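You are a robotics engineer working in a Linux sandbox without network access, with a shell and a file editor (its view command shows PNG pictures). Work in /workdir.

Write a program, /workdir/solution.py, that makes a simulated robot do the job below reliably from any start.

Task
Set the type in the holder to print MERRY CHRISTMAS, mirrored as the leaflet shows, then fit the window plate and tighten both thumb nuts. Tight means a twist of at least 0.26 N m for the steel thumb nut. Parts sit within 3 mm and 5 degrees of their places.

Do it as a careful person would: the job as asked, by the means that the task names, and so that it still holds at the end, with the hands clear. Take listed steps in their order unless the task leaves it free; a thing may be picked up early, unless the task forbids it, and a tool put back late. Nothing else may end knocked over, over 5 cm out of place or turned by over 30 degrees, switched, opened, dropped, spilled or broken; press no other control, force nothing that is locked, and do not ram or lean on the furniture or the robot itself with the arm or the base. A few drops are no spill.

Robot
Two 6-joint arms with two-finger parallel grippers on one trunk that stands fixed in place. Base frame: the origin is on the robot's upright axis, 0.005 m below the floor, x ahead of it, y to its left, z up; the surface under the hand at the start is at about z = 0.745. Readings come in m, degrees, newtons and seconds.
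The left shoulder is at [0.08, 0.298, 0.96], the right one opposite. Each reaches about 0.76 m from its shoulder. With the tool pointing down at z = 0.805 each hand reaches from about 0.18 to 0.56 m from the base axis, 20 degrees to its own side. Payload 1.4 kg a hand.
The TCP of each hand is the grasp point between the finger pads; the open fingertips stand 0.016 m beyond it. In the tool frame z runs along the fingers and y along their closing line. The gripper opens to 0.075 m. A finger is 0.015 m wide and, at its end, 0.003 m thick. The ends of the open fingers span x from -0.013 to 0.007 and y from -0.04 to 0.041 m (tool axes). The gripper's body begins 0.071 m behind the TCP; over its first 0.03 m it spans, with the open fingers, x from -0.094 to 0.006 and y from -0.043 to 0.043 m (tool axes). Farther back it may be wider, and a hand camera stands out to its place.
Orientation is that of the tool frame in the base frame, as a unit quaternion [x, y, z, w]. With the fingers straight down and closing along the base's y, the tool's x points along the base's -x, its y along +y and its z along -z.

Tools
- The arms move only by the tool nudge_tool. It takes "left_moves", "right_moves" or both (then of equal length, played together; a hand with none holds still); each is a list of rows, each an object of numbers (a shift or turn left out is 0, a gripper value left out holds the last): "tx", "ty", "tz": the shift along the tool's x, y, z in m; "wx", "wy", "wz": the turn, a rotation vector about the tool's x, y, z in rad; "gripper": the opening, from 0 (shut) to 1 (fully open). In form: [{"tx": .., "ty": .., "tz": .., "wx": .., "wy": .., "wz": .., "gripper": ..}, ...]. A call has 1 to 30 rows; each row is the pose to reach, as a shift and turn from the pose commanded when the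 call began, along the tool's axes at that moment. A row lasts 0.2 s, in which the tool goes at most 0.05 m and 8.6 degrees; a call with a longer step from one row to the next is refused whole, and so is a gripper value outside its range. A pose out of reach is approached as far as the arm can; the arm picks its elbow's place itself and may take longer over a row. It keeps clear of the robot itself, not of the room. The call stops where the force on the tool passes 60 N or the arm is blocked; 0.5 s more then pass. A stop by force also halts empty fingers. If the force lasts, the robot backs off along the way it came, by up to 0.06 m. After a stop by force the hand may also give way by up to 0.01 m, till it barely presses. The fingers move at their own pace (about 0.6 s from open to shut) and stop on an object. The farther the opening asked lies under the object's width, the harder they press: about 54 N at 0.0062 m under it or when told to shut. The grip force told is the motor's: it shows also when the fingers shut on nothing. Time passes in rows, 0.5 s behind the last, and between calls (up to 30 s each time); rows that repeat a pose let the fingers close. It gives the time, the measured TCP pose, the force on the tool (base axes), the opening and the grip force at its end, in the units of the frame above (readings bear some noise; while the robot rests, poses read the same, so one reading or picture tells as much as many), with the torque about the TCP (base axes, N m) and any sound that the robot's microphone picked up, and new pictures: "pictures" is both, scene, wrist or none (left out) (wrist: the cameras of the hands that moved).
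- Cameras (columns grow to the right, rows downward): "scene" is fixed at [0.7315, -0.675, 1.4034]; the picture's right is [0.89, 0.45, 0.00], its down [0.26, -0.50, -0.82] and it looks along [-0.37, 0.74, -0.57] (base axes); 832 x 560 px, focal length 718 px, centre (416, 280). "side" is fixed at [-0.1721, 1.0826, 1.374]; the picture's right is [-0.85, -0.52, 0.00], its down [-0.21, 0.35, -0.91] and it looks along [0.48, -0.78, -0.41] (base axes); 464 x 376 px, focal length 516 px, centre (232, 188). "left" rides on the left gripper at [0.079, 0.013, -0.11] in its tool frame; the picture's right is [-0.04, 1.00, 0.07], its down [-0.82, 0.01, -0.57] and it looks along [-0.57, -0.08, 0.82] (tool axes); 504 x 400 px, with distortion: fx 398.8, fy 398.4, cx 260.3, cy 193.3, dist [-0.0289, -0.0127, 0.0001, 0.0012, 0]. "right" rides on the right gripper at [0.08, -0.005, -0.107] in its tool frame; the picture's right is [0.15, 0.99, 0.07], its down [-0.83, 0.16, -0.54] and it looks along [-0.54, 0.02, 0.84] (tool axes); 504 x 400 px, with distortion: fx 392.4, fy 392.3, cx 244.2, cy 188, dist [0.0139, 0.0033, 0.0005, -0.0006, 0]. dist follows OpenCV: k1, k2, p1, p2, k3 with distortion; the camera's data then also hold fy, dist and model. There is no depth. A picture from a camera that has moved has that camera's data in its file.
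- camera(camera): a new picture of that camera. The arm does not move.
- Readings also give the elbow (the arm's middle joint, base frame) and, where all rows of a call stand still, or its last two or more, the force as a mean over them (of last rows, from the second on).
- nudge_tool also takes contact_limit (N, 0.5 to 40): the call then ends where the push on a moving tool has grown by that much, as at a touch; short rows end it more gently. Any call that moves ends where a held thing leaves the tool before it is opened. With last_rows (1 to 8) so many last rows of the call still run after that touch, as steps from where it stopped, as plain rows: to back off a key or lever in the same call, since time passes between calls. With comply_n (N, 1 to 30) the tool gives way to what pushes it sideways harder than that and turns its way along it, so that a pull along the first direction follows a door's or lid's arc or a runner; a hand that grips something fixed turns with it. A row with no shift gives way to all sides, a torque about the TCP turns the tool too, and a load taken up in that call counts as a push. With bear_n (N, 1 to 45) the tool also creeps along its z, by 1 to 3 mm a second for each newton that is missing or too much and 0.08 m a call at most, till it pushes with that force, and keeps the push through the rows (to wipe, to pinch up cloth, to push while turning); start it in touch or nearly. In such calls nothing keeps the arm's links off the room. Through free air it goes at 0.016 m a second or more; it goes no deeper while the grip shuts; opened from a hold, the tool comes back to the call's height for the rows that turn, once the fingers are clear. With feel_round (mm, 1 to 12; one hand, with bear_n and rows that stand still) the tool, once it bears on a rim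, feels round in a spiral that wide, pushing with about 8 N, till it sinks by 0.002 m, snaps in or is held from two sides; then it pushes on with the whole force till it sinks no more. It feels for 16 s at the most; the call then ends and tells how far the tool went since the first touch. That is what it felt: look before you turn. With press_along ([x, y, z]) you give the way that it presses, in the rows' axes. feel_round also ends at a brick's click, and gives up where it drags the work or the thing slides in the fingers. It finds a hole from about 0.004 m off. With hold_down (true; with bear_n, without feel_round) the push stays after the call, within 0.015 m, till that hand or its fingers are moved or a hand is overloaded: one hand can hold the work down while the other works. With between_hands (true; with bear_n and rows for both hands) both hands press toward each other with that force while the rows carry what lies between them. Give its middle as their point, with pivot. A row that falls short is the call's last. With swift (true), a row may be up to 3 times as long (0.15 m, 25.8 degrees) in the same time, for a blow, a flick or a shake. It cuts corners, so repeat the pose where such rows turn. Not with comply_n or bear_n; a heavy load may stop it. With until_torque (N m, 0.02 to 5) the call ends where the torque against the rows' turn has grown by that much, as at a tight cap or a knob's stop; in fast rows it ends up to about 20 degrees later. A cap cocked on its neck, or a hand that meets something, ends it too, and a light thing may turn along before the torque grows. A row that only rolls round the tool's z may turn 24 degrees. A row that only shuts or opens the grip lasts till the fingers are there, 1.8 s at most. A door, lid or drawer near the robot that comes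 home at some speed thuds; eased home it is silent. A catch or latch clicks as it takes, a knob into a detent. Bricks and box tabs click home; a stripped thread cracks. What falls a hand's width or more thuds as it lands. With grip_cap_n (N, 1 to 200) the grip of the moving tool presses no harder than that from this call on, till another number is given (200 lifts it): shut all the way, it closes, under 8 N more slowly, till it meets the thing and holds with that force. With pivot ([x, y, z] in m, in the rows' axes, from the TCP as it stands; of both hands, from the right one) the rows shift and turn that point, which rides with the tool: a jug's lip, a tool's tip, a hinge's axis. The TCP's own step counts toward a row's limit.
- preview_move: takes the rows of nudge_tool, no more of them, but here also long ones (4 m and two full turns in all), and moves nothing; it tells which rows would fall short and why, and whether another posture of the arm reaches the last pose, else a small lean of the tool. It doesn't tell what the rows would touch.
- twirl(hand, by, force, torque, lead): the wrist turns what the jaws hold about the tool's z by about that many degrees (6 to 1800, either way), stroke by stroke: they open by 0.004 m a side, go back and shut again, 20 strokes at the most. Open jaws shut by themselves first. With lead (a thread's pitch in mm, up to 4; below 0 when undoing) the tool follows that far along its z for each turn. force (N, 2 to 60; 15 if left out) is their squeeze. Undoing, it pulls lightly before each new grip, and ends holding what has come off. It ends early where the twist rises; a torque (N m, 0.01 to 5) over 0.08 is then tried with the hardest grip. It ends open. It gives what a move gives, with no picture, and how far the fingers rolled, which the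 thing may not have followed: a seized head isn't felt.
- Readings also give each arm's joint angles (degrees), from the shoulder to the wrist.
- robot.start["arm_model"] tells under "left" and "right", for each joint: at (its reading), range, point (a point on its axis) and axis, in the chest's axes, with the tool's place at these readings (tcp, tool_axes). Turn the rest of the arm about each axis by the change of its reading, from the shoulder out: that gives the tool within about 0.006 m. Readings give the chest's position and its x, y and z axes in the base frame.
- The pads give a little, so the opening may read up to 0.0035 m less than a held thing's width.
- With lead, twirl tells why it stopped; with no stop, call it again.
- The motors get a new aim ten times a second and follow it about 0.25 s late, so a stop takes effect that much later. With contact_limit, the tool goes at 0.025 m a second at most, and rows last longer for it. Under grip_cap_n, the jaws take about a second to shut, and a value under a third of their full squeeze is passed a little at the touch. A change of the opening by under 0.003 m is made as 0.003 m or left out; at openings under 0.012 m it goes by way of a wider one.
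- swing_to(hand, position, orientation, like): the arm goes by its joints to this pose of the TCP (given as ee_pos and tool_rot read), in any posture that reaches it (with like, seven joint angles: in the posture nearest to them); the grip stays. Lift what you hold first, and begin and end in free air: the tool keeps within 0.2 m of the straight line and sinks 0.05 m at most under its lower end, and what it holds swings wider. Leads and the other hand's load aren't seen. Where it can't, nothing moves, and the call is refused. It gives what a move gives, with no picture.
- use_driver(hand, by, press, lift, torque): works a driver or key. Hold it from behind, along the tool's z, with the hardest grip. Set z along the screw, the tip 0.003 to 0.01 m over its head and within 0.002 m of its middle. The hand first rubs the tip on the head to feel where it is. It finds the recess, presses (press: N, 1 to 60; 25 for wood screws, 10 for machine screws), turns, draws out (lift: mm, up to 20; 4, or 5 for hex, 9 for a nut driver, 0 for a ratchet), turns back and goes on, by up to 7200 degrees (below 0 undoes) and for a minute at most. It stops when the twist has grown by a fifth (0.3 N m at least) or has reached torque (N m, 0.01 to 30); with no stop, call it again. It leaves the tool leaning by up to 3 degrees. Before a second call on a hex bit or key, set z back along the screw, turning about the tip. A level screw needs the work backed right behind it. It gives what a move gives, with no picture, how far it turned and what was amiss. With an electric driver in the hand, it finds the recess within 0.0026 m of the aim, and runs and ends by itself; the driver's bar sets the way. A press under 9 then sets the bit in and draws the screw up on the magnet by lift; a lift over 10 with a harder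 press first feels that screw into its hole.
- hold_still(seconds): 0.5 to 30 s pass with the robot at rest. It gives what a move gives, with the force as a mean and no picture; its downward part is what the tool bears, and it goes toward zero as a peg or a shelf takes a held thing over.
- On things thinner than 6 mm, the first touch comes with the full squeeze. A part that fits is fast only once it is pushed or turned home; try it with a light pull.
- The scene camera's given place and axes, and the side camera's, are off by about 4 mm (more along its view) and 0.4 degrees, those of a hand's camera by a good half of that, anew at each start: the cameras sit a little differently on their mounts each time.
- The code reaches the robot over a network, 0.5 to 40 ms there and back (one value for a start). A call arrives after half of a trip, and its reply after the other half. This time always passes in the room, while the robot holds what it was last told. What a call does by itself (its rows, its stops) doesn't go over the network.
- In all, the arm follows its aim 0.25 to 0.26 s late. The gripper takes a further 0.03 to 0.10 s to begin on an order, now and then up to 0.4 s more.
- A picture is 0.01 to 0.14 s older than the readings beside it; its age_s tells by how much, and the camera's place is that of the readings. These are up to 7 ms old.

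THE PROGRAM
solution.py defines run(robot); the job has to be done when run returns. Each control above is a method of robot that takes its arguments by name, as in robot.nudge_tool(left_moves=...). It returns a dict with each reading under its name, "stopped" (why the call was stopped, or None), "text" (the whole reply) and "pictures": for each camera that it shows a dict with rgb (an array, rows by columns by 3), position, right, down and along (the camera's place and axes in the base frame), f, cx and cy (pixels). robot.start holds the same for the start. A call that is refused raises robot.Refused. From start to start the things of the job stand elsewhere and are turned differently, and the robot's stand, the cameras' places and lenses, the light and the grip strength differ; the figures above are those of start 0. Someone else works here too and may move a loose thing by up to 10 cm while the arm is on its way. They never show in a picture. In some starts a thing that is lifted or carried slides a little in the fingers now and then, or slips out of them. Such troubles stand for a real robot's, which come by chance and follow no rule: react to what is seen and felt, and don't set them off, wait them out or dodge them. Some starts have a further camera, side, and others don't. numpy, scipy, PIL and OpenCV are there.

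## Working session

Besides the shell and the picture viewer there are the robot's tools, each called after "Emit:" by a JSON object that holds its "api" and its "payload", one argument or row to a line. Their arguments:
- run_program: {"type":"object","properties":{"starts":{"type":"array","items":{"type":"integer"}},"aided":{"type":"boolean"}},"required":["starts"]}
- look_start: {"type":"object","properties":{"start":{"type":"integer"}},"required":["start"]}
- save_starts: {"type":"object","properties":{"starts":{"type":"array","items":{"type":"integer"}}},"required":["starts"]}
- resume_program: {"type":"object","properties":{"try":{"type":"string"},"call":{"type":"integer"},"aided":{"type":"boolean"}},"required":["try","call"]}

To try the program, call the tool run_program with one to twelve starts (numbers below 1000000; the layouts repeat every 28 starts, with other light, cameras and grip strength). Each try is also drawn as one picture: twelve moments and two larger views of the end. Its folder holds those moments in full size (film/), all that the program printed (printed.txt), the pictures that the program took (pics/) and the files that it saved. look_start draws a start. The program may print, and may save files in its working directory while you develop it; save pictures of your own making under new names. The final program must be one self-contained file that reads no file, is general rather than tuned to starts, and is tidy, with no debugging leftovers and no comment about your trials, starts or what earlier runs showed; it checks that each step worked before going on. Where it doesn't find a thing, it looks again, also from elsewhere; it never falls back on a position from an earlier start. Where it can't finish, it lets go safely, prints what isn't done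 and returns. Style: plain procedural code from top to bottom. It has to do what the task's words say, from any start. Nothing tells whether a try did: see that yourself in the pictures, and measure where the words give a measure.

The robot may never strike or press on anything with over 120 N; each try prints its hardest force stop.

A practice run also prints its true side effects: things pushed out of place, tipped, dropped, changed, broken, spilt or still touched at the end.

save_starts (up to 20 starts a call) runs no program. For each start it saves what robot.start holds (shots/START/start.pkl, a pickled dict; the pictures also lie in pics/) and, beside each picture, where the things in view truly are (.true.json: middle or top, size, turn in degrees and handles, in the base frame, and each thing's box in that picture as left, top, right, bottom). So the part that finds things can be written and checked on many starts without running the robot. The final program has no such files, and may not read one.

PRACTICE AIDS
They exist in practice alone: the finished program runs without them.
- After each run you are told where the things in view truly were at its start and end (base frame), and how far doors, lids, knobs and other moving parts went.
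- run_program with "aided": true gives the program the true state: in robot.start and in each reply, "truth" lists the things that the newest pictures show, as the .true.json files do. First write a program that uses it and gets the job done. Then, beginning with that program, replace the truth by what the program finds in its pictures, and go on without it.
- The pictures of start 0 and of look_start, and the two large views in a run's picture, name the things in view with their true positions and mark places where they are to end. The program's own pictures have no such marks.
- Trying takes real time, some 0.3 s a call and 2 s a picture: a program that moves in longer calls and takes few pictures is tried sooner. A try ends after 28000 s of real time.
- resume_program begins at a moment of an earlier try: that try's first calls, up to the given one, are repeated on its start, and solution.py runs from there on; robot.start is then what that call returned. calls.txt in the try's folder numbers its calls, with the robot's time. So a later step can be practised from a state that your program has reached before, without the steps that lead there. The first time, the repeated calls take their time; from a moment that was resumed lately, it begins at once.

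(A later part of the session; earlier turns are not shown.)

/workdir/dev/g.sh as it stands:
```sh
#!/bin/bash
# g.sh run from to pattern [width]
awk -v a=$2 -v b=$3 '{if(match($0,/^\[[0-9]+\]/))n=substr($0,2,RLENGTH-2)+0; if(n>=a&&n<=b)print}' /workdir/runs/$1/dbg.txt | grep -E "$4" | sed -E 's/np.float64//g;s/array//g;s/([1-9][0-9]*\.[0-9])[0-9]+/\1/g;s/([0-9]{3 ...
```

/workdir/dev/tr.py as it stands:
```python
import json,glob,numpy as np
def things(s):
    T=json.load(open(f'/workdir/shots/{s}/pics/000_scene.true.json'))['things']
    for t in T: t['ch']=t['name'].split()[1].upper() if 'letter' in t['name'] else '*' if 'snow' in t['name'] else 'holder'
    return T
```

```bash
cd /workdir && cat /sys/fs/cgroup/memory.events /sys/fs/cgroup/memory.peak /sys/fs/cgroup/memory.max 2>/dev/null; dmesg 2>/dev/null | tail -5; free -m; ls -la runs/029_start*/log.pkl; df -h . | tail -1; cat src/d_vision.py | sed -n 1,110p
```

```text
               total        used        free      shared  buff/cache   available
Mem:            3984         369        3348          13         508        3615
Swap:              0           0           0
-rw-r--r-- 1 agent agent 147845147 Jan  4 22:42 runs/029_start10/log.pkl
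-rw-r--r-- 1 agent agent 152951430 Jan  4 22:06 runs/029_start14/log.pkl
-rw-r--r-- 1 agent agent 159614017 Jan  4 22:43 runs/029_start17/log.pkl
-rw-r--r-- 1 agent agent 137091224 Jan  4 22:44 runs/029_start19/log.pkl
-rw-r--r-- 1 agent agent 146551460 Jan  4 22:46 runs/029_start22/log.pkl
-rw-r--r-- 1 agent agent 120555754 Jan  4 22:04 runs/029_start25/log.pkl
-rw-r--r-- 1 agent agent 163728433 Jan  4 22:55 runs/029_start26/log.pkl
-rw-r--r-- 1 agent agent 251897319 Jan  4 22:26 runs/029_start27/log.pkl
-rw-r--r-- 1 agent agent 410020865 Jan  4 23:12 runs/029_start3/log.pkl
/dev/vda        252G  9.4G   72G  12% /
# ---------------------------------------------------------------- pictures

def optics_of(picture):
    lens = [[picture["f"], 0, picture["cx"] - 0.5], [0, picture.get("fy", picture["f"]), picture["cy"] - 0.5], [0, 0, 1]]
    return {"lens": np.array(lens), "dist": np.array(picture.get("dist", np.zeros(5)), float),
            "free": np.pad(np.ones(np.subtract(picture["rgb"].shape[:2], 6), np.float32), 3)}


def view_of(picture, pose):
    """A picture with its lens, its place and its brightness slopes."""
    rgb = picture["rgb"].astype(np.float32)
    soft = cv2.GaussianBlur(rgb, (0, 0), 0.8)
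    level = np.sqrt((cv2.blur(rgb.mean(2), (21, 21)) + 10) / 100)[..., None]
    return dict(optics_of(picture), pose=pose, rgb=cv2.GaussianBlur(rgb, (0, 0), 0.5),
                du=cv2.Sobel(soft, -1, 1, 0) / (8 * level), dv=cv2.Sobel(soft, -1, 0, 1) / (8 * level))


def blot(mask, pixels):
    outline = cv2.convexHull(pixels.round().astype(np.int32))
    cv2.fillConvexPoly(mask, outline, 0)
    cv2.polylines(mask, [outline], True, 0, 9)


def past_fingers(hand, width):
    """The part of a hand's picture that the hand itself leaves free."""
    view = dict(arms[hand]["optics"], pose=arms[hand]["camera"])
    free = view["free"].copy()
    for points in fingers(width) + [CORNERS * [0.05, 0.06, 0.01] - [0.043, 0, 0.079]]:
        blot(free, project(view, points))
    return free


def look(hand):
    arm = arms[hand]
    view = view_of(world["robot"].camera(camera=hand)["pictures"][hand], tool(hand) @ arm["camera"])
    return dict(view, free=past_fingers(hand, arm["width"]), hand=hand, links=arm["links"])


def project(view, points):
    """Pixels of points; those behind or far beside the camera land outside the picture."""
    local = (points - view["pose"][:3, 3]) @ view["pose"][:3, :3]
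    depth = np.maximum(local[..., 2], 1e-4)
    x, y = np.clip(local[..., 0] / depth, -1.1, 1.1), np.clip(local[..., 1] / depth, -1.1, 1.1)
    k1, k2, p1, p2, _ = view["dist"]
    r2 = x * x + y * y
    bulge = 1 + r2 * (k1 + k2 * r2)
    x, y = x * bulge + 2 * p1 * x * y + p2 * (r2 + 2 * x * x), y * bulge + p1 * (r2 + 2 * y * y) + 2 * p2 * x * y
    lens = view["lens"]
    return np.stack([x * lens[0, 0] + lens[0, 2], y * lens[1, 1] + lens[1, 2]], -1)


def sight_lines(view, pixels):
    flat = cv2.undistortPoints(np.asarray(pixels, float).reshape(-1, 1, 2), view["lens"], view["dist"])[:, 0]
    return np.c_[flat, np.ones(len(flat))] @ view["pose"][:3, :3].T


def sample(image, pixels):
    """The image's values at pixels, 0 outside it."""
    flat = pixels.reshape(-1, 2).astype(np.float32)
    padded = np.zeros((len(flat) // 1024 + 1, 1024, 2), np.float32)
    padded.reshape(-1, 2)[:len(flat)] = flat
    values = cv2.remap(image, padded, None, cv2.INTER_LINEAR).reshape((-1,) + image.shape[2:])
    return values[:len(flat)].reshape(pixels.shape[:-1] + image.shape[2:])


def redness(rgb):
    """Above 0 for wood, well below 0 for the mat."""
    return (rgb[..., 0] - rgb[..., 1]) / (rgb[..., 0] + rgb[..., 1] + 10)


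def level_grid(low, high, z, step):
    """Points of a level plane: x grows with the row, y with the column."""
    x, y = np.meshgrid(np.arange(low[0], high[0], step), np.arange(low[1], high[1], step), indexing="ij")
    return np.stack([x, y, np.full_like(x, z)], -1)


def behind(eye, points, boxes, slack=0.2 * MM):
    """Which points are hidden from the eye by boxes (pairs of corners), all in one frame."""
    pace = (1 / (points - eye + 1e-12)).T
    a, b = (boxes[:, 0] + slack - eye)[..., None] * pace, (boxes[:, 1] - slack - eye)[..., None] * pace
    enter, leave = np.minimum(a, b).max(1), np.maximum(a, b).min(1)
    return ((enter < leave) & (enter < 1) & (leave > 0)).any(0)


def in_sight(view, shape, pose, covers=()):
    """The edge points of a shape at pose that the view shows. covers: (boxes, pose) of things in the way."""
    eye = view["pose"][:3, 3]
    own_eye, edges = apply(inv(pose), eye), shape["edges"]
    towards = own_eye - edges[:, :3]
    facing = (towards * edges[:, 6:9]).sum(1) >= 0.17 * norm(towards, axis=1) * norm(edges[:, 6:9], axis=1)
    edges = edges[facing & (sample(view["free"], project(view, apply(pose, edges[:, :3]))) > 0.99)]
    edges = edges[~behind(own_eye, edges[:, :3], shape["boxes"])]
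    for boxes, place in covers:
        back = inv(place)
        edges = edges[~behind(apply(back, eye), apply(back @ pose, edges[:, :3]), boxes, -0.7 * MM)]
    return edges


def edge_pixels(view, edges, pose):
    """Points, pixels and pixel normals (to the darker side, if one is known) of edge points."""
    points = apply(pose, edges[:, :3])
    pixels = project(view, points)
    along = project(view, points + 1e-4 * edges[:, 3:6] @ pose[:3, :3].T) - pixels
    return points, pixels, along[:, ::-1] * [-1, 1] / (norm(along, axis=1)[:, None] + 1e-12)


def edge_strength(view, pixels, normals, signed):
    """How strong an edge runs through each pixel across its normal."""
    du, dv = sample(view["du"], pixels), sample(view["dv"], pixels)
    nu, nv = normals[..., :1].astype(np.float32), normals[..., 1:].astype(np.float32)
```

```bash
cd /workdir && dev/g.sh 029_start3 0 700 "FOUND|TAKE|UNSEATED|STOPPED|REFUSED|gripped|IN WAY|again|confirm block|SEATED|held" 150 | head -90
```

```text
[130] FOUND SCYRRRHMAE**TMI? 2 0.69
[130] IN WAY ['S', 'C'] [0.43 0. 0.77]
[130] TAKE block S [405 45.1 761] right 0.28 to [420 -460 740] lean 5.0
[134] confirm block 0.76 [-0.87 -1.4 0.56 -0.35 0.12 -1.6]
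[139] gripped 18 18.6
[142] held 0.58 [1.1 0.35 -0.29 -0.31 -1.3 -0.06]
[146] confirm block 0.66 [2.7 -0.11 -1.9 0.93 0.79 1.5]
[146] IN WAY ['C'] [0.43 0. 0.77]
[146] TAKE block C [417 3.7 761] left 0.19 to [400 400 740] lean 0.21
[149] confirm block 0.15 [5.4 -0.02 1.9 2.0 0.76 -9.0]
[155] again [417 3.7 760] None
[170] IN WAY ['C'] [0.43 0. 0.77]
[170] TAKE block C [440 -60.7 761] left 0.43 to [400 480 740] lean 15
[172] confirm block 0.74 [-1.4 -0.25 0.6 -0.09 0.96 -1.2]
[175] gripped 16.3 16.8
[178] held 0.51 [-3.5 -0.07 2.9 -0.43 0.23 0.8]
[182] confirm block 0.68 [-1.7 1.8 0.17 -0.01 0.8 -0.58]
[182] IN WAY [] [0.43 0. 0.77]
[189] gripped 5.3 12
[194] gripped 5 12
[217] TAKE block * [477 240 762] left 0.06 to [459 -50.7 760] lean 19.8
[220] confirm block 0.65 [0.31 0.42 0.53 -0.27 0.05 0.11]
[224] gripped 17.7 18.6
[227] held 0.47 [-0.5 -0.1 -0.25 0.87 0.06 0.94]
[238] SEATED (0, 0) [-0.13 0.06 0.4 -0.43 0.01 0.06]
[242] UNSEATED (0, 0) 0.35 [-0.13 0. 0.]
[249] again [458 -51.0 760] None
[262] TAKE block * [330 7.6 754] left 0.08 to [458 -51.2 761] lean 20
[264] confirm block 0.58 [-1.7 -0.29 1.0 0.42 0.75 -0.72]
[267] gripped 18 18.6
[270] held 0.54 [-0.91 0.07 0.16 0.1 -0.56 0.14]
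[277] held 0.52 [0.08 -0.04 -0.06 0.22 0.24 0.23]
[284] held 0.56 [-0.15 0.04 0.07 -0.13 -0.24 -0.15]
[288] held 0.55 [0.08 -0.01 -0.17 0.02 -0.02 -0.11]
[295] held 0.47 [0.31 0.17 0.1 -0.68 0.97 -0.02]
[299] confirm block 0.54 [2.5 0.11 0.22 -0.36 0.62 -0.29]
[301] TAKE block * [382 402 753] left 0.07 to [459 -50.7 761] lean 19.3
[303] confirm block 0.55 [0.03 -1.7 0.63 -0.06 0.49 0.13]
[306] gripped 18 18.6
[309] held 0.53 [-0.44 0.78 -0.66 -1.5 -0.65 0.74]
[316] held 0.55 [-0.09 -0.15 0.27 0.28 0.23 0.13]
[320] held 0.56 [-0.26 0.01 0.3 -0.17 -0.08 -0.28]
[325] held 0.54 [0.37 -0.09 -0.5 0.28 0.19 -0.18]
[330] held 0.49 [1.8 -0.14 2.3 0.48 0.48 -0.26]
[334] confirm block 0.54 [2.4 1.2 0.68 0.01 0.79 0.28]
[336] TAKE block * [382 403 754] left 0.06 to [460 -50.3 761] lean 19.3
[338] confirm block 0.56 [0.85 -2.1 -0.03 -0.56 -0.11 -0.59]
[343] gripped 17.7 18.6
[346] held 0.52 [-0.27 0.26 -0.51 -0.26 -0.26 0.64]
[352] held 0.54 [-0.19 0.11 0.21 -0.41 -0.08 -0.32]
[357] held 0.53 [0.24 0.02 -0.38 0.01 -0.09 -0.02]
[364] held 0.51 [0.04 0.26 -0.28 -0.54 -0.36 -0.4]
[370] held 0.47 [0.03 -0.29 0.2 0.62 0.63 0.46]
[374] confirm block 0.55 [2.4 0.91 0.39 -0.08 0.74 0.38]
[376] TAKE block * [381 403 754] left 0.06 to [459 -51.1 761] lean 19.3
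[378] confirm block 0.55 [-0.02 -1.4 0.97 -0.56 -0.07 -0.24]
[381] gripped 17.7 18.6
[384] held 0.51 [-0.32 0.22 -0.02 -0.11 -0.03 1.1]
[388] held 0.54 [-0.33 0.03 0.41 -0.14 -0.12 -0.24]
[394] held 0.55 [-0.01 0.13 -0.09 -0.34 -0.13 -0.35]
[401] held 0.54 [0.03 -0.02 -0.17 0.03 -0.23 0.06]
[408] held 0.49 [0.25 0.1 0.02 -0.21 0.75 -0.57]
[412] confirm block 0.55 [3.8 2.2 0.33 0.06 0.9 0.5]
[414] TAKE block * [383 404 754] left 0.07 to [459 -51.3 761] lean 19.2
[416] confirm block 0.55 [0.76 -2.5 0.51 -0.98 -0.19 -0.65]
[419] gripped 18 18.6
[422] held 0.48 [0.02 0.11 1.2 0.25 0.17 0.9]
[429] held 0.53 [-0.28 0.01 0.42 -0.27 0.04 -0.34]
[435] held 0.54 [-0.16 0.08 0.21 -0.54 0.42 -1.0]
[440] held 0.52 [0.04 0.39 -0.21 -0.98 -0.27 -1.0]
[446] held 0.49 [0.35 -0.78 -0.42 1.9 0.21 0.56]
[450] confirm block 0.57 [1.5 -0.09 0.52 -0.07 0.81 -1.1]
[452] TAKE block * [380 402 754] left 0.07 to [459 -51.3 761] lean 19.2
[454] confirm block 0.55 [0.19 -2.4 1.0 -0.83 -0.61 -1.4]
[459] gripped 17.7 18.6
[462] held 0.51 [-0.09 0.41 0.45 -0.64 0.44 0.72]
[467] held 0.53 [-0.33 0.09 0.35 -0.38 -0.22 -0.27]
[472] held 0.53 [-0.02 0.18 -0.11 -0.48 -0.22 -0.64]
[477] held 0.53 [0.09 -0.03 0.01 0.02 0.35 -0.09]
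[482] held 0.46 [0.3 -0.16 -0.34 0.28 0.41 0.21]
[486] confirm block 0.54 [4.6 1.6 0.46 -0.39 0.62 0.26]
[488] TAKE block * [384 403 754] left 0.07 to [459 -51.0 761] lean 19.3
[490] confirm block 0.56 [-0.37 -1.2 0.78 -0.38 0.1 -0.45]
[493] gripped 17.7 18.6
[496] held 0.52 [-0.69 0.16 0.59 -0.07 -0.42 0.79]
[500] held 0.52 [-0.02 0.07 0.04 -0.23 0.02 -0.29]
[504] held 0.54 [0.04 0.09 -0.01 -0.28 0.04 -0.3]
[509] held 0.56 [-0.01 0.02 -0.18 0.04 -0.29 0.07]
[514] held 0.48 [0.51 0.08 -0.56 -0.25 0.47 -0.26]
[518] confirm block 0.55 [2.1 0.76 0.3 -0.48 0.73 0.31]
```

```bash
cd /workdir/dev && cat lib.py pics.py; python pics.py 029_start3 /tmp/a.png 2 1.5 236-250
```

```text
import os;os.environ['OMP_NUM_THREADS']=os.environ['OPENBLAS_NUM_THREADS']='1'
import glob,sys,pickle,time
for _f in sorted(glob.glob('/workdir/src/*.py')): exec(compile(open(_f).read(),_f,'exec'))
from plot import panel,grid
from tr import things
np.set_printoptions(precision=2,suppress=True,linewidth=170)
def oldviews(s):
    import gridfit
    M,log=gridfit.load(f'/workdir/runs/007_start{s}/log.pkl');P=pickle.load(open(f'/workdir/dev/P{s}.pkl','rb'));V=[]
    for i,(t,R) in P.items():
        v=view_of(log[i]['pictures'][log[i]['h']],pose_of(t,R));v['hand']=log[i]['h'];v['log']=log[i];V.append(v)
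    return V
def draw(view,items,zoom=2,centre=None,half=None,gain=1.3):
    im=view['rgb'];o=np.zeros(2)
    if centre is not None:
        c=project(view,np.array(centre,float)).round();o=c-half;im=cv2.getRectSubPix(im.astype(np.uint8),(2*half+1,2*half+1),tuple(map(float,c)))
    im=cv2.convertScaleAbs(cv2.resize(im,None,fx=zoom,fy=zoom,interpolation=cv2.INTER_CUBIC).clip(0,255),alpha=gain)[...,::-1].copy()
    for k,(sh,pose,*cov) in enumerate(items):
        e=in_sight(view,sh,pose,*cov)
        for p in (project(view,apply(pose,e[:,:3]))-o+.5)*zoom-.5: cv2.circle(im,tuple((p*16).round().astype(int).tolist()),14,[(0,255,0),(255,0,255),(0,255,255),(255,255,0)][k%4],-1,cv2.LINE_AA,4)
    return im
class Log:
    """replay of a run's log"""
    def __init__(s,run):
        if not os.path.isdir(f'/workdir/runs/{run}'): run=os.path.basename(sorted(glob.glob(f'/workdir/runs/*_start{run}'))[-1])
        s.run=run;s.start,s.calls,s.state=pickle.load(open(f'/workdir/runs/{run}/log.pkl','rb'))
    def pic(s,i):
        (h,p),=s.calls[i][2]['pictures'].items();return h,dict(p,rgb=cv2.imdecode(p['rgb'],1))
    def restore(s,i):
        a,w=pickle.loads(s.state[i]);arms.update(a);world.update(w)
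def dbg(*a): print(*['%.3g'%x if isinstance(x,(float,np.floating)) else x for x in a])
def mark(*a): pass
class Stub:
    def __init__(s,L): s.L=L;s.start=dict(L.start,pictures={k:dict(p,rgb=cv2.imdecode(p['rgb'],1)) for k,p in L.start['pictures'].items()})
    def swing_to(s,**k): return s.start
    hold_still=nudge_tool=swing_to
    def camera(s,camera): return {'pictures':dict([s.L.pic(s.i)])}
def views(L,lo=0,hi=10**9):
    R=world['robot']=Stub(L)
    for i,(n,k,r) in enumerate(L.calls[:hi]):
        if i<lo-12 or isinstance(r,str): continue
        if 'left_ee_pos' in r: take_readings(r)
        if n=='camera' and i>=lo and k['camera'] in HANDS: R.i=i;yield dict(look(k['camera']),i=i)
def truth(s):
    """true things in the calibrated frame (start state)"""
    T=things(s);H=T[0];u=H['size'][0]/260;Z=world['holder']['pose']@inv(shift(*H['centre'][:2],H['foot_top_z'][0]+19.5*u)@spin(2,H['yaw']*DEG))
    for t in T: t['pose']=Z@shift(*t['centre'][:2],t['foot_top_z'][0])@spin(2,t['yaw']*DEG);t['mid']=apply(Z,t['centre'])
    return T[1:]
"""pics.py run out cols scale call..."""
from lib import *
L=Log(sys.argv[1]);cols,sc=int(sys.argv[3]),float(sys.argv[4]);ims=[]
ids=[]
for a in sys.argv[5:]:
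    if '-' in a: lo,hi=map(int,a.split('-'));ids+=[i for i in range(lo,min(hi+1,len(L.calls))) if L.calls[i][0]=='camera']
    else: ids.append(max(i for i in range(int(a)+1) if L.calls[i][0]=='camera'))
for i in ids:
    h,p=L.pic(i);im=cv2.resize(cv2.convertScaleAbs(p['rgb'][...,::-1],alpha=1.25),None,fx=sc,fy=sc,interpolation=cv2.INTER_AREA if sc<1 else cv2.INTER_CUBIC);cv2.putText(im,f'{i} {h}',(3,14),0,0.5,(0,255,255),1);ims.append(im)
H=max(i.shape[0] for i in ims);W=max(i.shape[1] for i in ims);M=np.zeros(((len(ims)+cols-1)//cols*H,cols*W,3),np.uint8)
for k,i in enumerate(ims): M[k//cols*H:k//cols*H+i.shape[0],k%cols*W:k%cols*W+i.shape[1]]=i
cv2.imwrite(sys.argv[2],M,[cv2.IMWRITE_JPEG_QUALITY,92])
```

View /tmp/a.png

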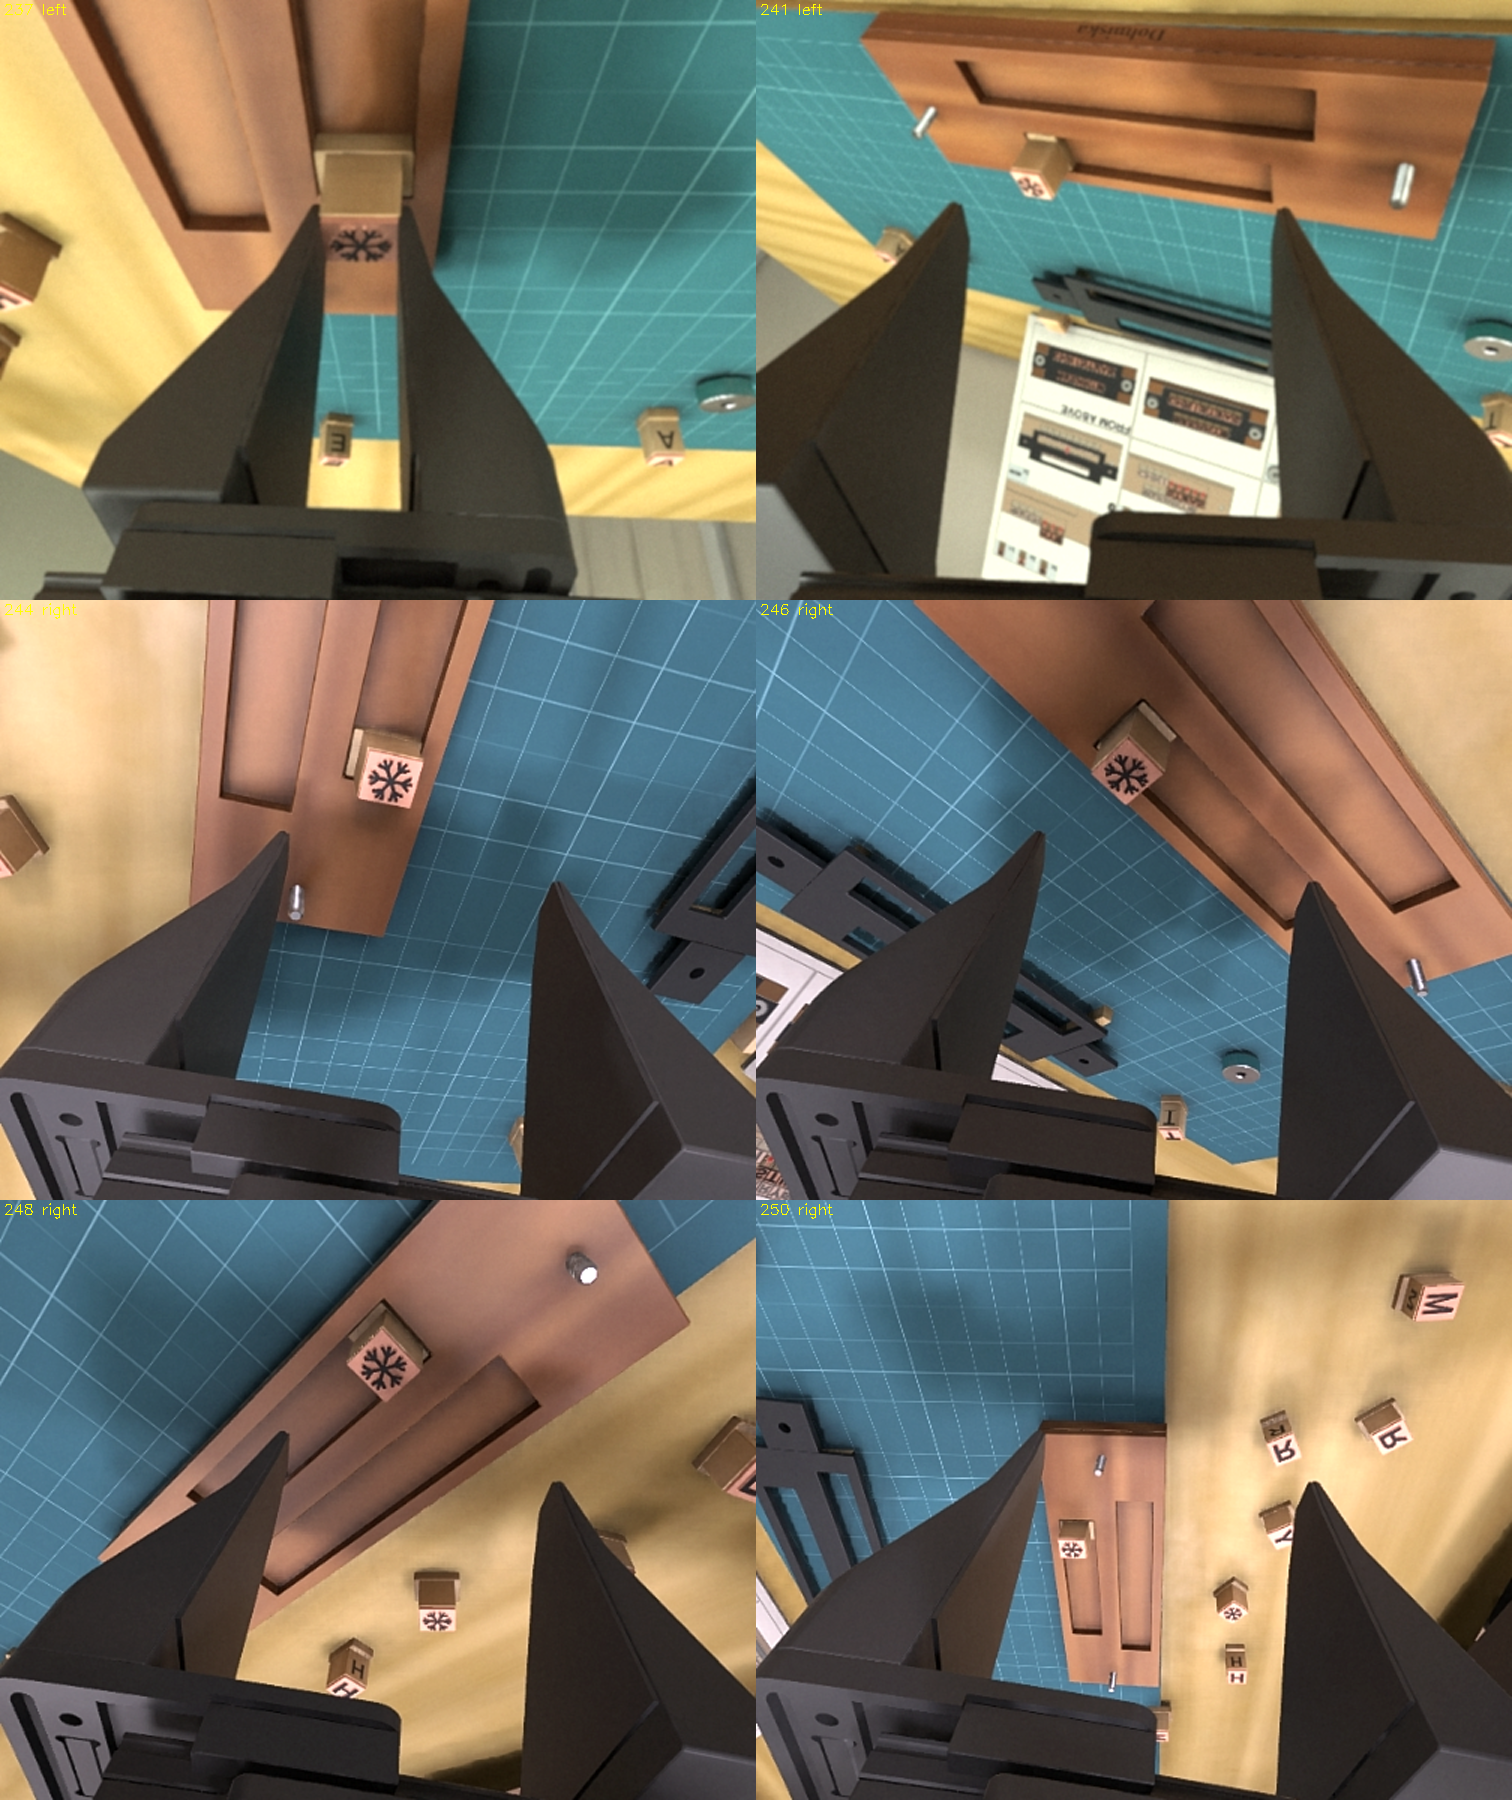

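```bash
cd /workdir && dev/g.sh 029_start14 0 2000 "FOUND|TAKE|UNSEATED|STOPPED|REFUSED|again|FIND ALL|inspected|busy|SHIFT" 130 | head -90
```

```text
[104] busy [0.56 0.56 0.5 0.49 0.45 0.44 0.43 0.43 0.43 0.41 0.41 0.41 0.41 0.39 0.33 0.32 0.29 0.25 0.14 0.13 0.12]
[104] busy [0.33 0.29 0.27 0.25 0.14 0.13 0.12]
[104] busy [0.33 0.29 0.27 0.25 0.14 0.13 0.12]
[112] inspected [436 -264 760] ('block', None, (0.64))
[119] inspected [544 -84. 760] ('nut', None, (0.85))
[126] inspected [492 308 760] ('nut', None, (0.85))
[133] inspected [692 20. 760] ('block', None, (0.46))
[133] FOUND ARSTC*RME*IHRY?? 2 0.64
[133] TAKE block S [402 -53.8 763] right 0.21 to [320 -360 740] lean 0.17
[146] TAKE block T [391 187 763] left 0.15 to [320 500 740] lean 0.15
[160] TAKE block C [473 -158 762] right 0.30 to [280 -160 740] lean 0.05
[175] TAKE block R [423 110 763] right 0.50 to [400 -400 740] lean 30
[188] TAKE block I [373 72.1 762] left 0.32 to [280 420 740] lean 0.01
[202] TAKE nut None [541 -82.8 754] right 0.44 to [320 -260 740] lean 20
[255] TAKE block C [280 -160 754] left 0.06 to [402 -73.2 762] lean 19.3
[280] TAKE block * [513 352 762] left 0.08 to [444 -50.6 762] lean 20
[306] TAKE block S [320 -360 756] right 0.13 to [388 73.2 761] lean 21
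[333] TAKE block * [365 352 762] left 0.14 to [435 59.1 762] lean 20.2
[356] TAKE block H [503 269 762] left 0.34 to [400 -55.8 762] lean 20
[383] TAKE block R [399 -400 755] right 0.15 to [398 -37.2 762] lean 18.8
[422] TAKE block I [281 421 754] left 0.12 to [396 -17.6 763] lean 20.1
[447] TAKE block M [238 217 755] left 0.43 to [320 320 740] lean 15
[459] TAKE block M [321 319 754] left 0.18 to [443 -32.9 761] lean 20
[485] TAKE block E [403 280 762] left 0.26 to [380 300 748] lean 0.13
[497] TAKE block E [380 299 763] left 0.11 to [441 -14.3 762] lean 20.5
[522] TAKE block Y [317 -73.8 754] left 0.27 to [380 300 748] lean 0.15
[536] TAKE block Y [378 301 763] left 0.13 to [435 40.8 761] lean 20.2
[561] TAKE block R [304 222 754] left 0.06 to [280 140 740] lean 0.05
[574] TAKE block R [276 140 754] right 0.13 to [437 22. 761] lean 19.8
[599] TAKE block R [385 434 754] left 0.28 to [380 360 748] lean 0.01
[612] SHIFT (0, 2) 0.43 2.4
[626] TAKE block R [379 361 763] left 0.14 to [440 3.4 762] lean 20.4
[654] TAKE block A [622 -183 762] right 0.62 to [360 -400 740] lean 40
[669] TAKE block A [360 -401 755] right 0.10 to [389 54.2 761] lean 19.2
[696] TAKE block None [451 -265 748] right 0.3 to [302 -174 749] lean 0.62
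[711] TAKE block None [299 -159 749] left 0.84 to [280 140 740] lean 53
[733] again [280 140 760] ('block', None, (0.61), ([0.28, 0.11, 0.75]))
[733] TAKE block None [279 111 748] right 0.76 to [300 -160 740] lean 50
[754] again [300 -158 760] ('block', 'M', (0.68), ([0.3 , -0.16, 0.76]))
[754] TAKE block M [300 -158 755] right 1.5 to [392 36.5 763] lean 19.8
[780] TAKE block T [318 500 755] left 0.09 to [394 18.3 762] lean 19.5
[807] FIND ALL AGAIN
[875] busy [0.28 0.26 0.23 0.09 0.08 0.08]
[875] busy [0.28 0.26 0.23 0.09 0.08 0.08]
[875] busy [0.28 0.26 0.23 0.09 0.08 0.08]
[883] inspected [316 -260 760] ('nut', None, (0.80))
[891] inspected [492 316 760] ('nut', None, (0.85))
[898] inspected [692 24. 760] ('block', 'I', (0.48))
[898] FIND ALL AGAIN
[966] busy [0.27 0.25 0.23 0.09 0.08 0.08 0.07]
[966] busy [0.27 0.25 0.23 0.09 0.08 0.08 0.07]
[966] busy [0.27 0.25 0.23 0.09 0.08 0.08 0.07]
[974] inspected [320 -260 760] ('nut', None, (0.81))
[982] inspected [492 316 760] ('nut', None, (0.85))
[988] inspected [696 4. 760] ('block', None, (0.41))
[988] FIND ALL AGAIN
[1056] busy [0.27 0.26 0.21 0.11 0.07]
[1056] busy [0.27 0.26 0.21 0.11 0.07]
[1056] busy [0.27 0.26 0.21 0.11 0.07]
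[1062] inspected [492 316 760] ('nut', None, (0.85))
[1070] inspected [320 -260 760] ('nut', None, (0.82))
[1078] inspected [692 24. 760] ('block', None, (0.44))
```

```bash
cd /workdir && dev/g.sh 029_start25 0 2000 "FOUND|UNSEATED|STOPPED|REFUSED|again|FIND ALL|inspected|busy|SHIFT" 130 | head -60
```

```text
[103] busy [0.57 0.55 0.53 0.51 0.48 0.47 0.46 0.46 0.46 0.41 0.41 0.4 0.4 0.39 0.35 0.3 0.19 0.14 0.1]
[103] busy [0.48 0.47 0.41 0.41 0.4 0.36 0.3 0.19 0.14 0.13 0.1]
[103] busy [0.48 0.47 0.41 0.41 0.4 0.36 0.3 0.19 0.14 0.13 0.1]
[109] inspected [400 0. 760] ('block', 'C', (0.78))
[117] inspected [628 -20. 760] ('block', 'E', (0.74))
[123] inspected [604 -376 760] ('nut', None, (0.86))
[131] inspected [636 60. 760] ('block', '*', (0.65))
[138] inspected [368 128 760] ('block', None, (0.69))
[145] inspected [360 -68. 760] ('block', None, (0.61))
[154] inspected [584 40. 760] ('nut', None, (0.83))
[160] inspected [680 148 760] None
[167] inspected [652 -308 760] ('block', 'S', (0.61))
[167] FOUND RSRHATYRIMCE*??S 2 0.58
[202] again [278 -439 760] ('block', '*', (0.57), ([0.28, -0.44, 0.75]))
[222] again [441 -416 760] ('block', 'M', (0.70), ([0.44, -0.42, 0.76]))
[702] FIND ALL AGAIN
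[765] busy [0.56 0.45 0.37 0.26 0.18 0.16 0.14 0.09 0.08]
[765] busy [0.37 0.26 0.18 0.16 0.13 0.09 0.08]
[765] busy [0.37 0.26 0.18 0.16 0.13 0.09 0.08]
[773] inspected [604 -372 760] ('nut', None, (0.87))
[781] inspected [584 40. 760] ('nut', None, (0.83))
[790] inspected [196 -432 760] ('block', 'Y', (0.58))
[790] FIND ALL AGAIN
[852] busy [0.55 0.45 0.36 0.25 0.19 0.16 0.14 0.14 0.09]
[852] busy [0.36 0.25 0.19 0.16 0.14 0.13 0.09]
[852] busy [0.36 0.25 0.19 0.16 0.14 0.13 0.09]
[860] inspected [604 -372 760] ('nut', None, (0.87))
[868] inspected [584 40. 760] ('nut', None, (0.82))
[877] inspected [196 -432 760] ('block', 'Y', (0.59))
[877] FIND ALL AGAIN
[939] busy [0.54 0.45 0.36 0.25 0.19 0.15 0.15 0.14 0.08]
[939] busy [0.36 0.25 0.19 0.15 0.14 0.13 0.08]
[939] busy [0.36 0.25 0.19 0.15 0.14 0.13 0.08]
[947] inspected [604 -372 760] ('nut', None, (0.87))
[955] inspected [584 40. 760] ('nut', None, (0.83))
[964] inspected [196 -432 760] ('block', 'Y', (0.58))
```

```bash
cd /workdir && dev/g.sh 029_start27 0 1100 "FOUND|UNSEATED|STOPPED|REFUSED|again|FIND ALL|inspected|busy|SHIFT|TAKE [np]|MARK [a-z]+ing" 130 | head -60; ls runs/029_start27/film
```

```text
[107] busy [0.48 0.48 0.47 0.46 0.46 0.46 0.45 0.45 0.44 0.43 0.41 0.4 0.4 0.4 0.38 0.35 0.31 0.29 0.25 0.13 0.1]
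[107] busy [0.4 0.38 0.31 0.25 0.13 0.1 0.08 0.08]
[107] busy [0.4 0.38 0.31 0.25 0.13 0.1 0.08 0.08]
[115] inspected [692 -244 760] ('block', None, (0.60))
[123] inspected [684 200 760] ('nut', None, (0.83))
[131] inspected [504 -216 760] ('nut', None, (0.82))
[131] FOUND MRCRAR*ETH*SMYI? 2 0.66
[131] MARK finding the parts
[365] SHIFT (0, 4) -0.41 -2.3
[379] SHIFT (0, 4) 0.47 -2.3
[722] again [318 198 760] ('block', 'S', (0.71), ([0.32, 0.2 , 0.75]))
[722] SHIFT (1, 5) 1.5 -2.9
[764] SHIFT (1, 3) 2.1 0.6
[778] MARK setting the type
[778] TAKE plate None [616 -1.5 757] right 0.98 to [450 -270 748] lean 23.8
[796] TAKE plate None [448 -269 749] right 0.10 to [400 1.1 795] lean 0.44
[823] MARK fitting the plate
[823] TAKE nut None [502 -211 754] right 0.00 to [397 -119 785] lean 0
[866] TAKE nut None [693 192 749] left 1.5 to [280 140 740] lean 40
[886] again [690 194 760] ('nut', None, (0.75), ([0.7 , 0.19, 0.75]))
[886] TAKE nut None [700 194 747] left 5.2 to [320 200 740] lean 53
[905] again [692 196 760] ('nut', None, (0.75), ([0.71, 0.19, 0.75]))
[905] FIND ALL AGAIN
[973] busy [0.37 0.13 0.11 0.11 0.09]
[980] inspected [688 196 760] ('nut', None, (0.73))
[980] FIND ALL AGAIN
[1048] busy [0.38 0.12 0.12 0.1 0.09]
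[1055] inspected [688 196 760] ('nut', None, (0.75))
[1055] FIND ALL AGAIN
00_0s.png
01_85s.png
02_190s.png
03_381s.png
04_733s.png
05_1004s.png
06_1242s.png
07_1737s.png
08_2370s.png
09_2915s.png
10_3410s.png
11_3834s.png
```

```bash
cd /workdir/dev && python pics.py 029_start14 /tmp/a.png 3 1 127-133 893-898; ./g.sh 029_start14 127 133 "."; ./g.sh 029_start14 892 898 "."; ./g.sh 029_start27 866 905 "." ; python pics.py 029_start27 /tmp/b.png 3 1 117-123 866-896; cat ../src/i_plan.py
```

```text
[133] nut 0.34
[133] standing 1.0 ('I', (0.22))
[133] lying [0.47 0.44 0.43]
[133] inspected [692 20. 760] ('block', None, (0.46))
[133] FOUND ARSTC*RME*IHRY?? 2 0.64
[133] MARK finding the parts
[133] IN WAY ['S', 'T', 'C', 'R', 'I', None] [0.42 0. 0.77]
[133] TAKE block S [402 -53.8 763] right 0.21 to [320 -360 740] lean 0.17
[898] nut 0.33
[898] standing 1.2 ('I', (0.32))
[898] lying [0.45 0.42 0.45]
[898] inspected [692 24. 760] ('block', 'I', (0.48))
[898] FIND ALL AGAIN
[866] sight 0.7 [1.6 -0.21 -2.1 0.3 -0.59 0.01]
[866] MARK nut
[866] TAKE nut None [693 192 749] left 1.5 to [280 140 740] lean 40
[869] confirm nut 0.71 [-3.6 2.1 -0.09 -0.01 0.01 0.]
[871] steer [-1.6 1.4 -5.3 0.2 0.65 -0.04]
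[872] steer [0.47 -0.3 -1.7 -0.27 0.33 -0.15]
[873] steer [-0.38 -0.07 -2.2 -0.22 0.55 -0.13]
[873] steer [-0.38 -0.07 -2.2 -0.22 0.55 -0.13]
[874] steer [-0.31 -0.03 -2.0 -0.2 0.54 -0.12]
[875] steer [0.31 -0.15 -1.7 -0.23 0.38 -0.12]
[876] steer [0.41 -0.16 -1.8 -0.24 0.34 -0.12]
[877] gripped 0 27.2
[886] nut 0.75
[886] again [690 194 760] ('nut', None, (0.75), ([0.7 , 0.19, 0.75]))
[886] MARK shunted
[886] TAKE nut None [700 194 747] left 5.2 to [320 200 740] lean 53
[888] confirm nut 0.47 [-8.2 1.9 -0.23 0.01 0.03 -0.]
[890] steer [0.61 -0.85 -2.2 -0.12 0.09 -0.07]
[891] steer [-0.74 -0.38 -3.5 0.18 0.49 -0.23]
[892] steer [-1.3 0.27 -4.1 0.26 0.68 -0.04]
[892] steer [-1.3 0.27 -4.1 0.26 0.68 -0.04]
[893] steer [-0.33 -0.03 -2.9 0.08 0.52 0.09]
[894] steer [0.55 -0.13 -2.0 0.09 0.25 0.04]
[895] steer [0.9 -0.12 -1.7 0.16 0.14 -0.02]
[896] gripped 0 27.2
[905] nut 0.75
[905] again [692 196 760] ('nut', None, (0.75), ([0.71, 0.19, 0.75]))
[905] MARK shunted
[905] FIND ALL AGAIN
# ---------------------------------------------------------------- choosing grips and places

def leaflet_room(points):
    """How far points are from the leaflet, which leans away behind the mat."""
    along, across, up = np.moveaxis(apply(inv(world["mat"]), points), -1, 0)
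    before = (world["mat size"][1] + 0.008 - across) * np.sin(60 * DEG) + (up + 0.008) * np.cos(60 * DEG)
    return np.max([before, world["leaflet"][0] + 0.01 - along, along - world["leaflet"][1] + 0.01], axis=0)


def clearance(points, ignored=()):
    """How near (up to 0.02 m) the points come to the leaflet or to a thing that is not ignored."""
    room, points = min(leaflet_room(points).min(), 0.02), points[points[:, 2] < MAT_TOP + 0.07]
    for thing in world["things"]:
        near = points[norm(points - middle_of(thing), axis=1) < thing["shape"]["radius"] + 0.02]
        if len(near) and not any(thing is other for other in ignored):
            room = min(room, box_distances(near, thing).min())
    return room


def hand_room(hand, pose, width, ignored=()):
    """The hand's clearance at a pose. The fingers' ends may come down to the floor, the rest of it nearly."""
    points = hand_places(hand, pose, width)
    upper = points[norm(points - apply(pose, TIP), axis=1) > 0.06]
    height = (upper[:, 2] - floor_at(upper)).min()
    return min(clearance(points, ignored), height + 0.006) if height > -0.002 else -1


def strain(hand, poses):
    """How awkward tool poses are for the arm: 0 when easy, infinite when out of reach or too near the robot."""
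    q, room = readings_for(hand, poses, 1)
    cost = np.maximum(1 - room / (15 * DEG), 0) + np.maximum(-q[..., 2] - 40 * DEG, 0) + (q[..., 5] / (150 * DEG)) ** 2
    body = body_room(hand, q)
    free = (room > 1.5 * DEG) & (body > 0.012) & (poses[..., 1, 3] * SIDE[hand] > -0.2)
    return np.where(free, cost + np.maximum(1 - body / 0.04, 0), np.inf)


def grip_pose(point, closing, pitch, twist=0.0):
    """The tool pose that closes along a direction with the fingers' ends 4 mm beyond a point."""
    ahead = np.cross(closing, UP)
    ahead = ahead / norm(ahead)
    return pose_of(point, np.c_[ahead, closing, np.cross(ahead, closing)]) @ tool_pose((0, 0, 0), twist, pitch) \
        @ shift(0, 0, 0.004 - TIP[2])


def is_lying(block):
    return block["pose"][2, 2] < 0.7


def carrying_grips(thing):
    """Ways to take a block or nut: tool pose, the thing's width between the pads, and a cost.

    The last few lean as far as the camera lets them and stop short, for things at the very end of the reach."""
    pose, unit, grips = thing["pose"], world["unit"], []
    leans = [(pitch * DEG, 0) for pitch in (*range(-30, 51, 5), 53, 56)] + [(56 * DEG, 0.003), (56 * DEG, 0.006)]
    if thing["kind"] == "nut":
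        ways = [(spin(2, yaw * DEG)[:3, 1], 0, 2 * NUT_RADIUS) for yaw in range(0, 360, 6)]
    else:
        ways = [(side * pose[:3, axis], twist * DEG, width + 13 * abs(np.sin(twist * DEG)))
                for axis, width in ((0, 17), (1, 24 if is_lying(thing) else 18.8)) if abs(pose[2, axis]) < 0.6
                for side in (1, -1) for twist in range(-48, 49, 12)]
        ways += [(side * pose[:3, 2], twist * DEG, 33) for side in (1, -1) for twist in range(-42, 43, 12) if is_lying(thing)]
    for pitch, short in leans:
        if thing["kind"] == "nut":
            point = pose[:3, 3] + [0, 0, 0.0055 + 0.004 * abs(np.sin(pitch))]
        else:
            point = apply(pose, (0, 0, 16 * unit)) + [0, 0, 0.002 + short * (not is_lying(thing))]
        for closing, twist, width in ways:
            grips.append((shift(*short * np.cross(UP, closing)) @ grip_pose(point, closing, pitch, twist), width * unit,
                          0.7 * abs(pitch) + 6 * abs(twist) + 3 * abs(closing[2]) + 500 * short))
    return grips


def setting_grips(block):
    """Grips on the upper part of a block's front and back; the fingers lean so that they flare alike to both sides."""
    pose, unit = block["pose"], world["unit"]
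    return [(pose @ grip_pose((-side * 0.0013, 0, 24.5 * unit), (0, side, 0), pitch * DEG), 18.8 * unit, abs(pitch - 20) / 8)
            for side in (1, -1) for pitch in (20, 15, 25)]


def squared(hold):
    """How a block sits in the hand once the pads have centred it and turned it parallel to themselves."""
    axis = np.abs(hold[1, :3]).argmax()
    normal = hold[:3, axis] * np.sign(hold[1, axis])
    hinge = np.cross(normal, (0, 1, 0))
    axes = turn(hinge * np.arccos(min(normal[1], 1)) / (norm(hinge) + 1e-9)) @ hold[:3, :3]
    middle = np.array([0, 0, 14 * world["unit"]])
    return pose_of(apply(hold, middle) * [1, 0, 1] - axes @ middle, axes)


def failures_at(pose):
    """How often a grip like this one has failed."""
    return sum(norm((failed - pose)[:3, 3]) < 0.02 and norm((failed - pose)[:3, :3]) < 0.3 for failed in world["failed"])


def reachable_grips(grips, hands):
    """Those of the grips that a hand can get to, the best first: cost, hand, tool pose and width."""
    options = []
    for hand in hands if grips else ():
        for (pose, width, cost), awkward in zip(grips, strain(hand, np.array([one[0] for one in grips]))):
            if np.isfinite(awkward):
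                options.append((cost + awkward + 2 * failures_at(pose), hand, pose, width))
    return sorted(options, key=lambda option: option[0])


def plan_move(thing, grips, goals, costs=0.0, hands=HANDS, ignored=()):
    """The best of the grips with which a hand can bring the thing to one of the goal poses, or None."""
    best, ignored, effort = {"cost": np.inf}, [thing, *ignored], 0
    for cost, hand, pose, width in reachable_grips(grips, hands) if len(goals) else ():
        if cost >= best["cost"] or effort > 40:
            break
        room = hand_room(hand, pose, width + GAPE, ignored)
        cost += max(0.008 - room, 0) * 500
        if room < -0.002 or cost >= best["cost"]:
            continue
        hold = inv(pose) @ thing["pose"]
        tools = goals @ inv(squared(hold) if thing["kind"] == "block" else hold)
        total, effort = cost + costs + strain(hand, tools), effort + 1
        total[lowest(hand, tools, width + GAPE) < floor_at(goals[:, :3, 3]) - 0.003] = np.inf
        for k in np.argsort(total)[:60]:
            if total[k] < best["cost"] and hand_room(hand, tools[k], width + GAPE, ignored + seated_things()) > 0.004:
                best = {"hand": hand, "grip": inv(hold), "width": width, "cost": total[k], "goal": goals[k]}
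    return best if "goal" in best else None


def free_spots(thing, count=10):
    """Level places with room around them, in easy reach of a hand, and a cost for each."""
    grid = level_grid((0.26, -0.5), (0.52, 0.501), 0, 0.02).reshape(-1, 3)
    grid[:, 2] = floor_at(grid)
    across = apply(inv(world["mat"]), grid)[:, 1]
    grid = grid[(np.abs(off_mat(grid)) > 0.026) & (across > -world["mat size"][1] - 0.17) & in_work_area(grid)]
    others = [other for other in world["things"] + world["reserved"] if other is not thing]
    room = np.min([box_distances(grid + [0, 0, 0.008], other) for other in others], axis=0)
    spots, costs = [], []
    for hand in HANDS:
        radius = norm((grid - SHOULDER[hand])[:, :2], axis=1)
        cost = np.maximum(0.07 - room, 0) * 60 + np.maximum(np.abs(radius - 0.33) - 0.07, 0) * 8 + 100 * (room < 0.035)
        for _ in range(count):
            spots.append(grid[cost.argmin()])
            costs.append(cost.min())
            cost[norm(grid - spots[-1], axis=1) < 0.05] = np.inf
    return np.array(spots), np.array(costs)


def spot_poses(thing, attitude):
    """Poses of a thing on the free spots, in an attitude that is turned any way about the upright; and their costs."""
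    spots, costs = free_spots(thing)
    turned = [resting(thing["shape"], spin(2, yaw * DEG) @ attitude, np.zeros(3), 0) for yaw in range(0, 360, 20)]
    return (shift(*spots.T)[:, None] @ np.array(turned)).reshape(-1, 4, 4), np.repeat(costs, len(turned))


def handy_poses(thing, attitude, grips):
    """Those poses on free spots at which a hand can use its one of the grips; and their costs."""
    poses, costs = spot_poses(thing, attitude)
    ease = np.full(len(poses), np.inf)
    for hand, (pose, width, _) in grips:
        tools = poses @ inv(thing["pose"]) @ pose
        for k, cost in enumerate(strain(hand, tools)):
            if cost < ease[k] and hand_room(hand, tools[k], width + GAPE, [thing]) > 0.006:
                ease[k] = cost
    costs = costs + 2 * ease
    return poses[costs < 50], costs[costs < 50]
```

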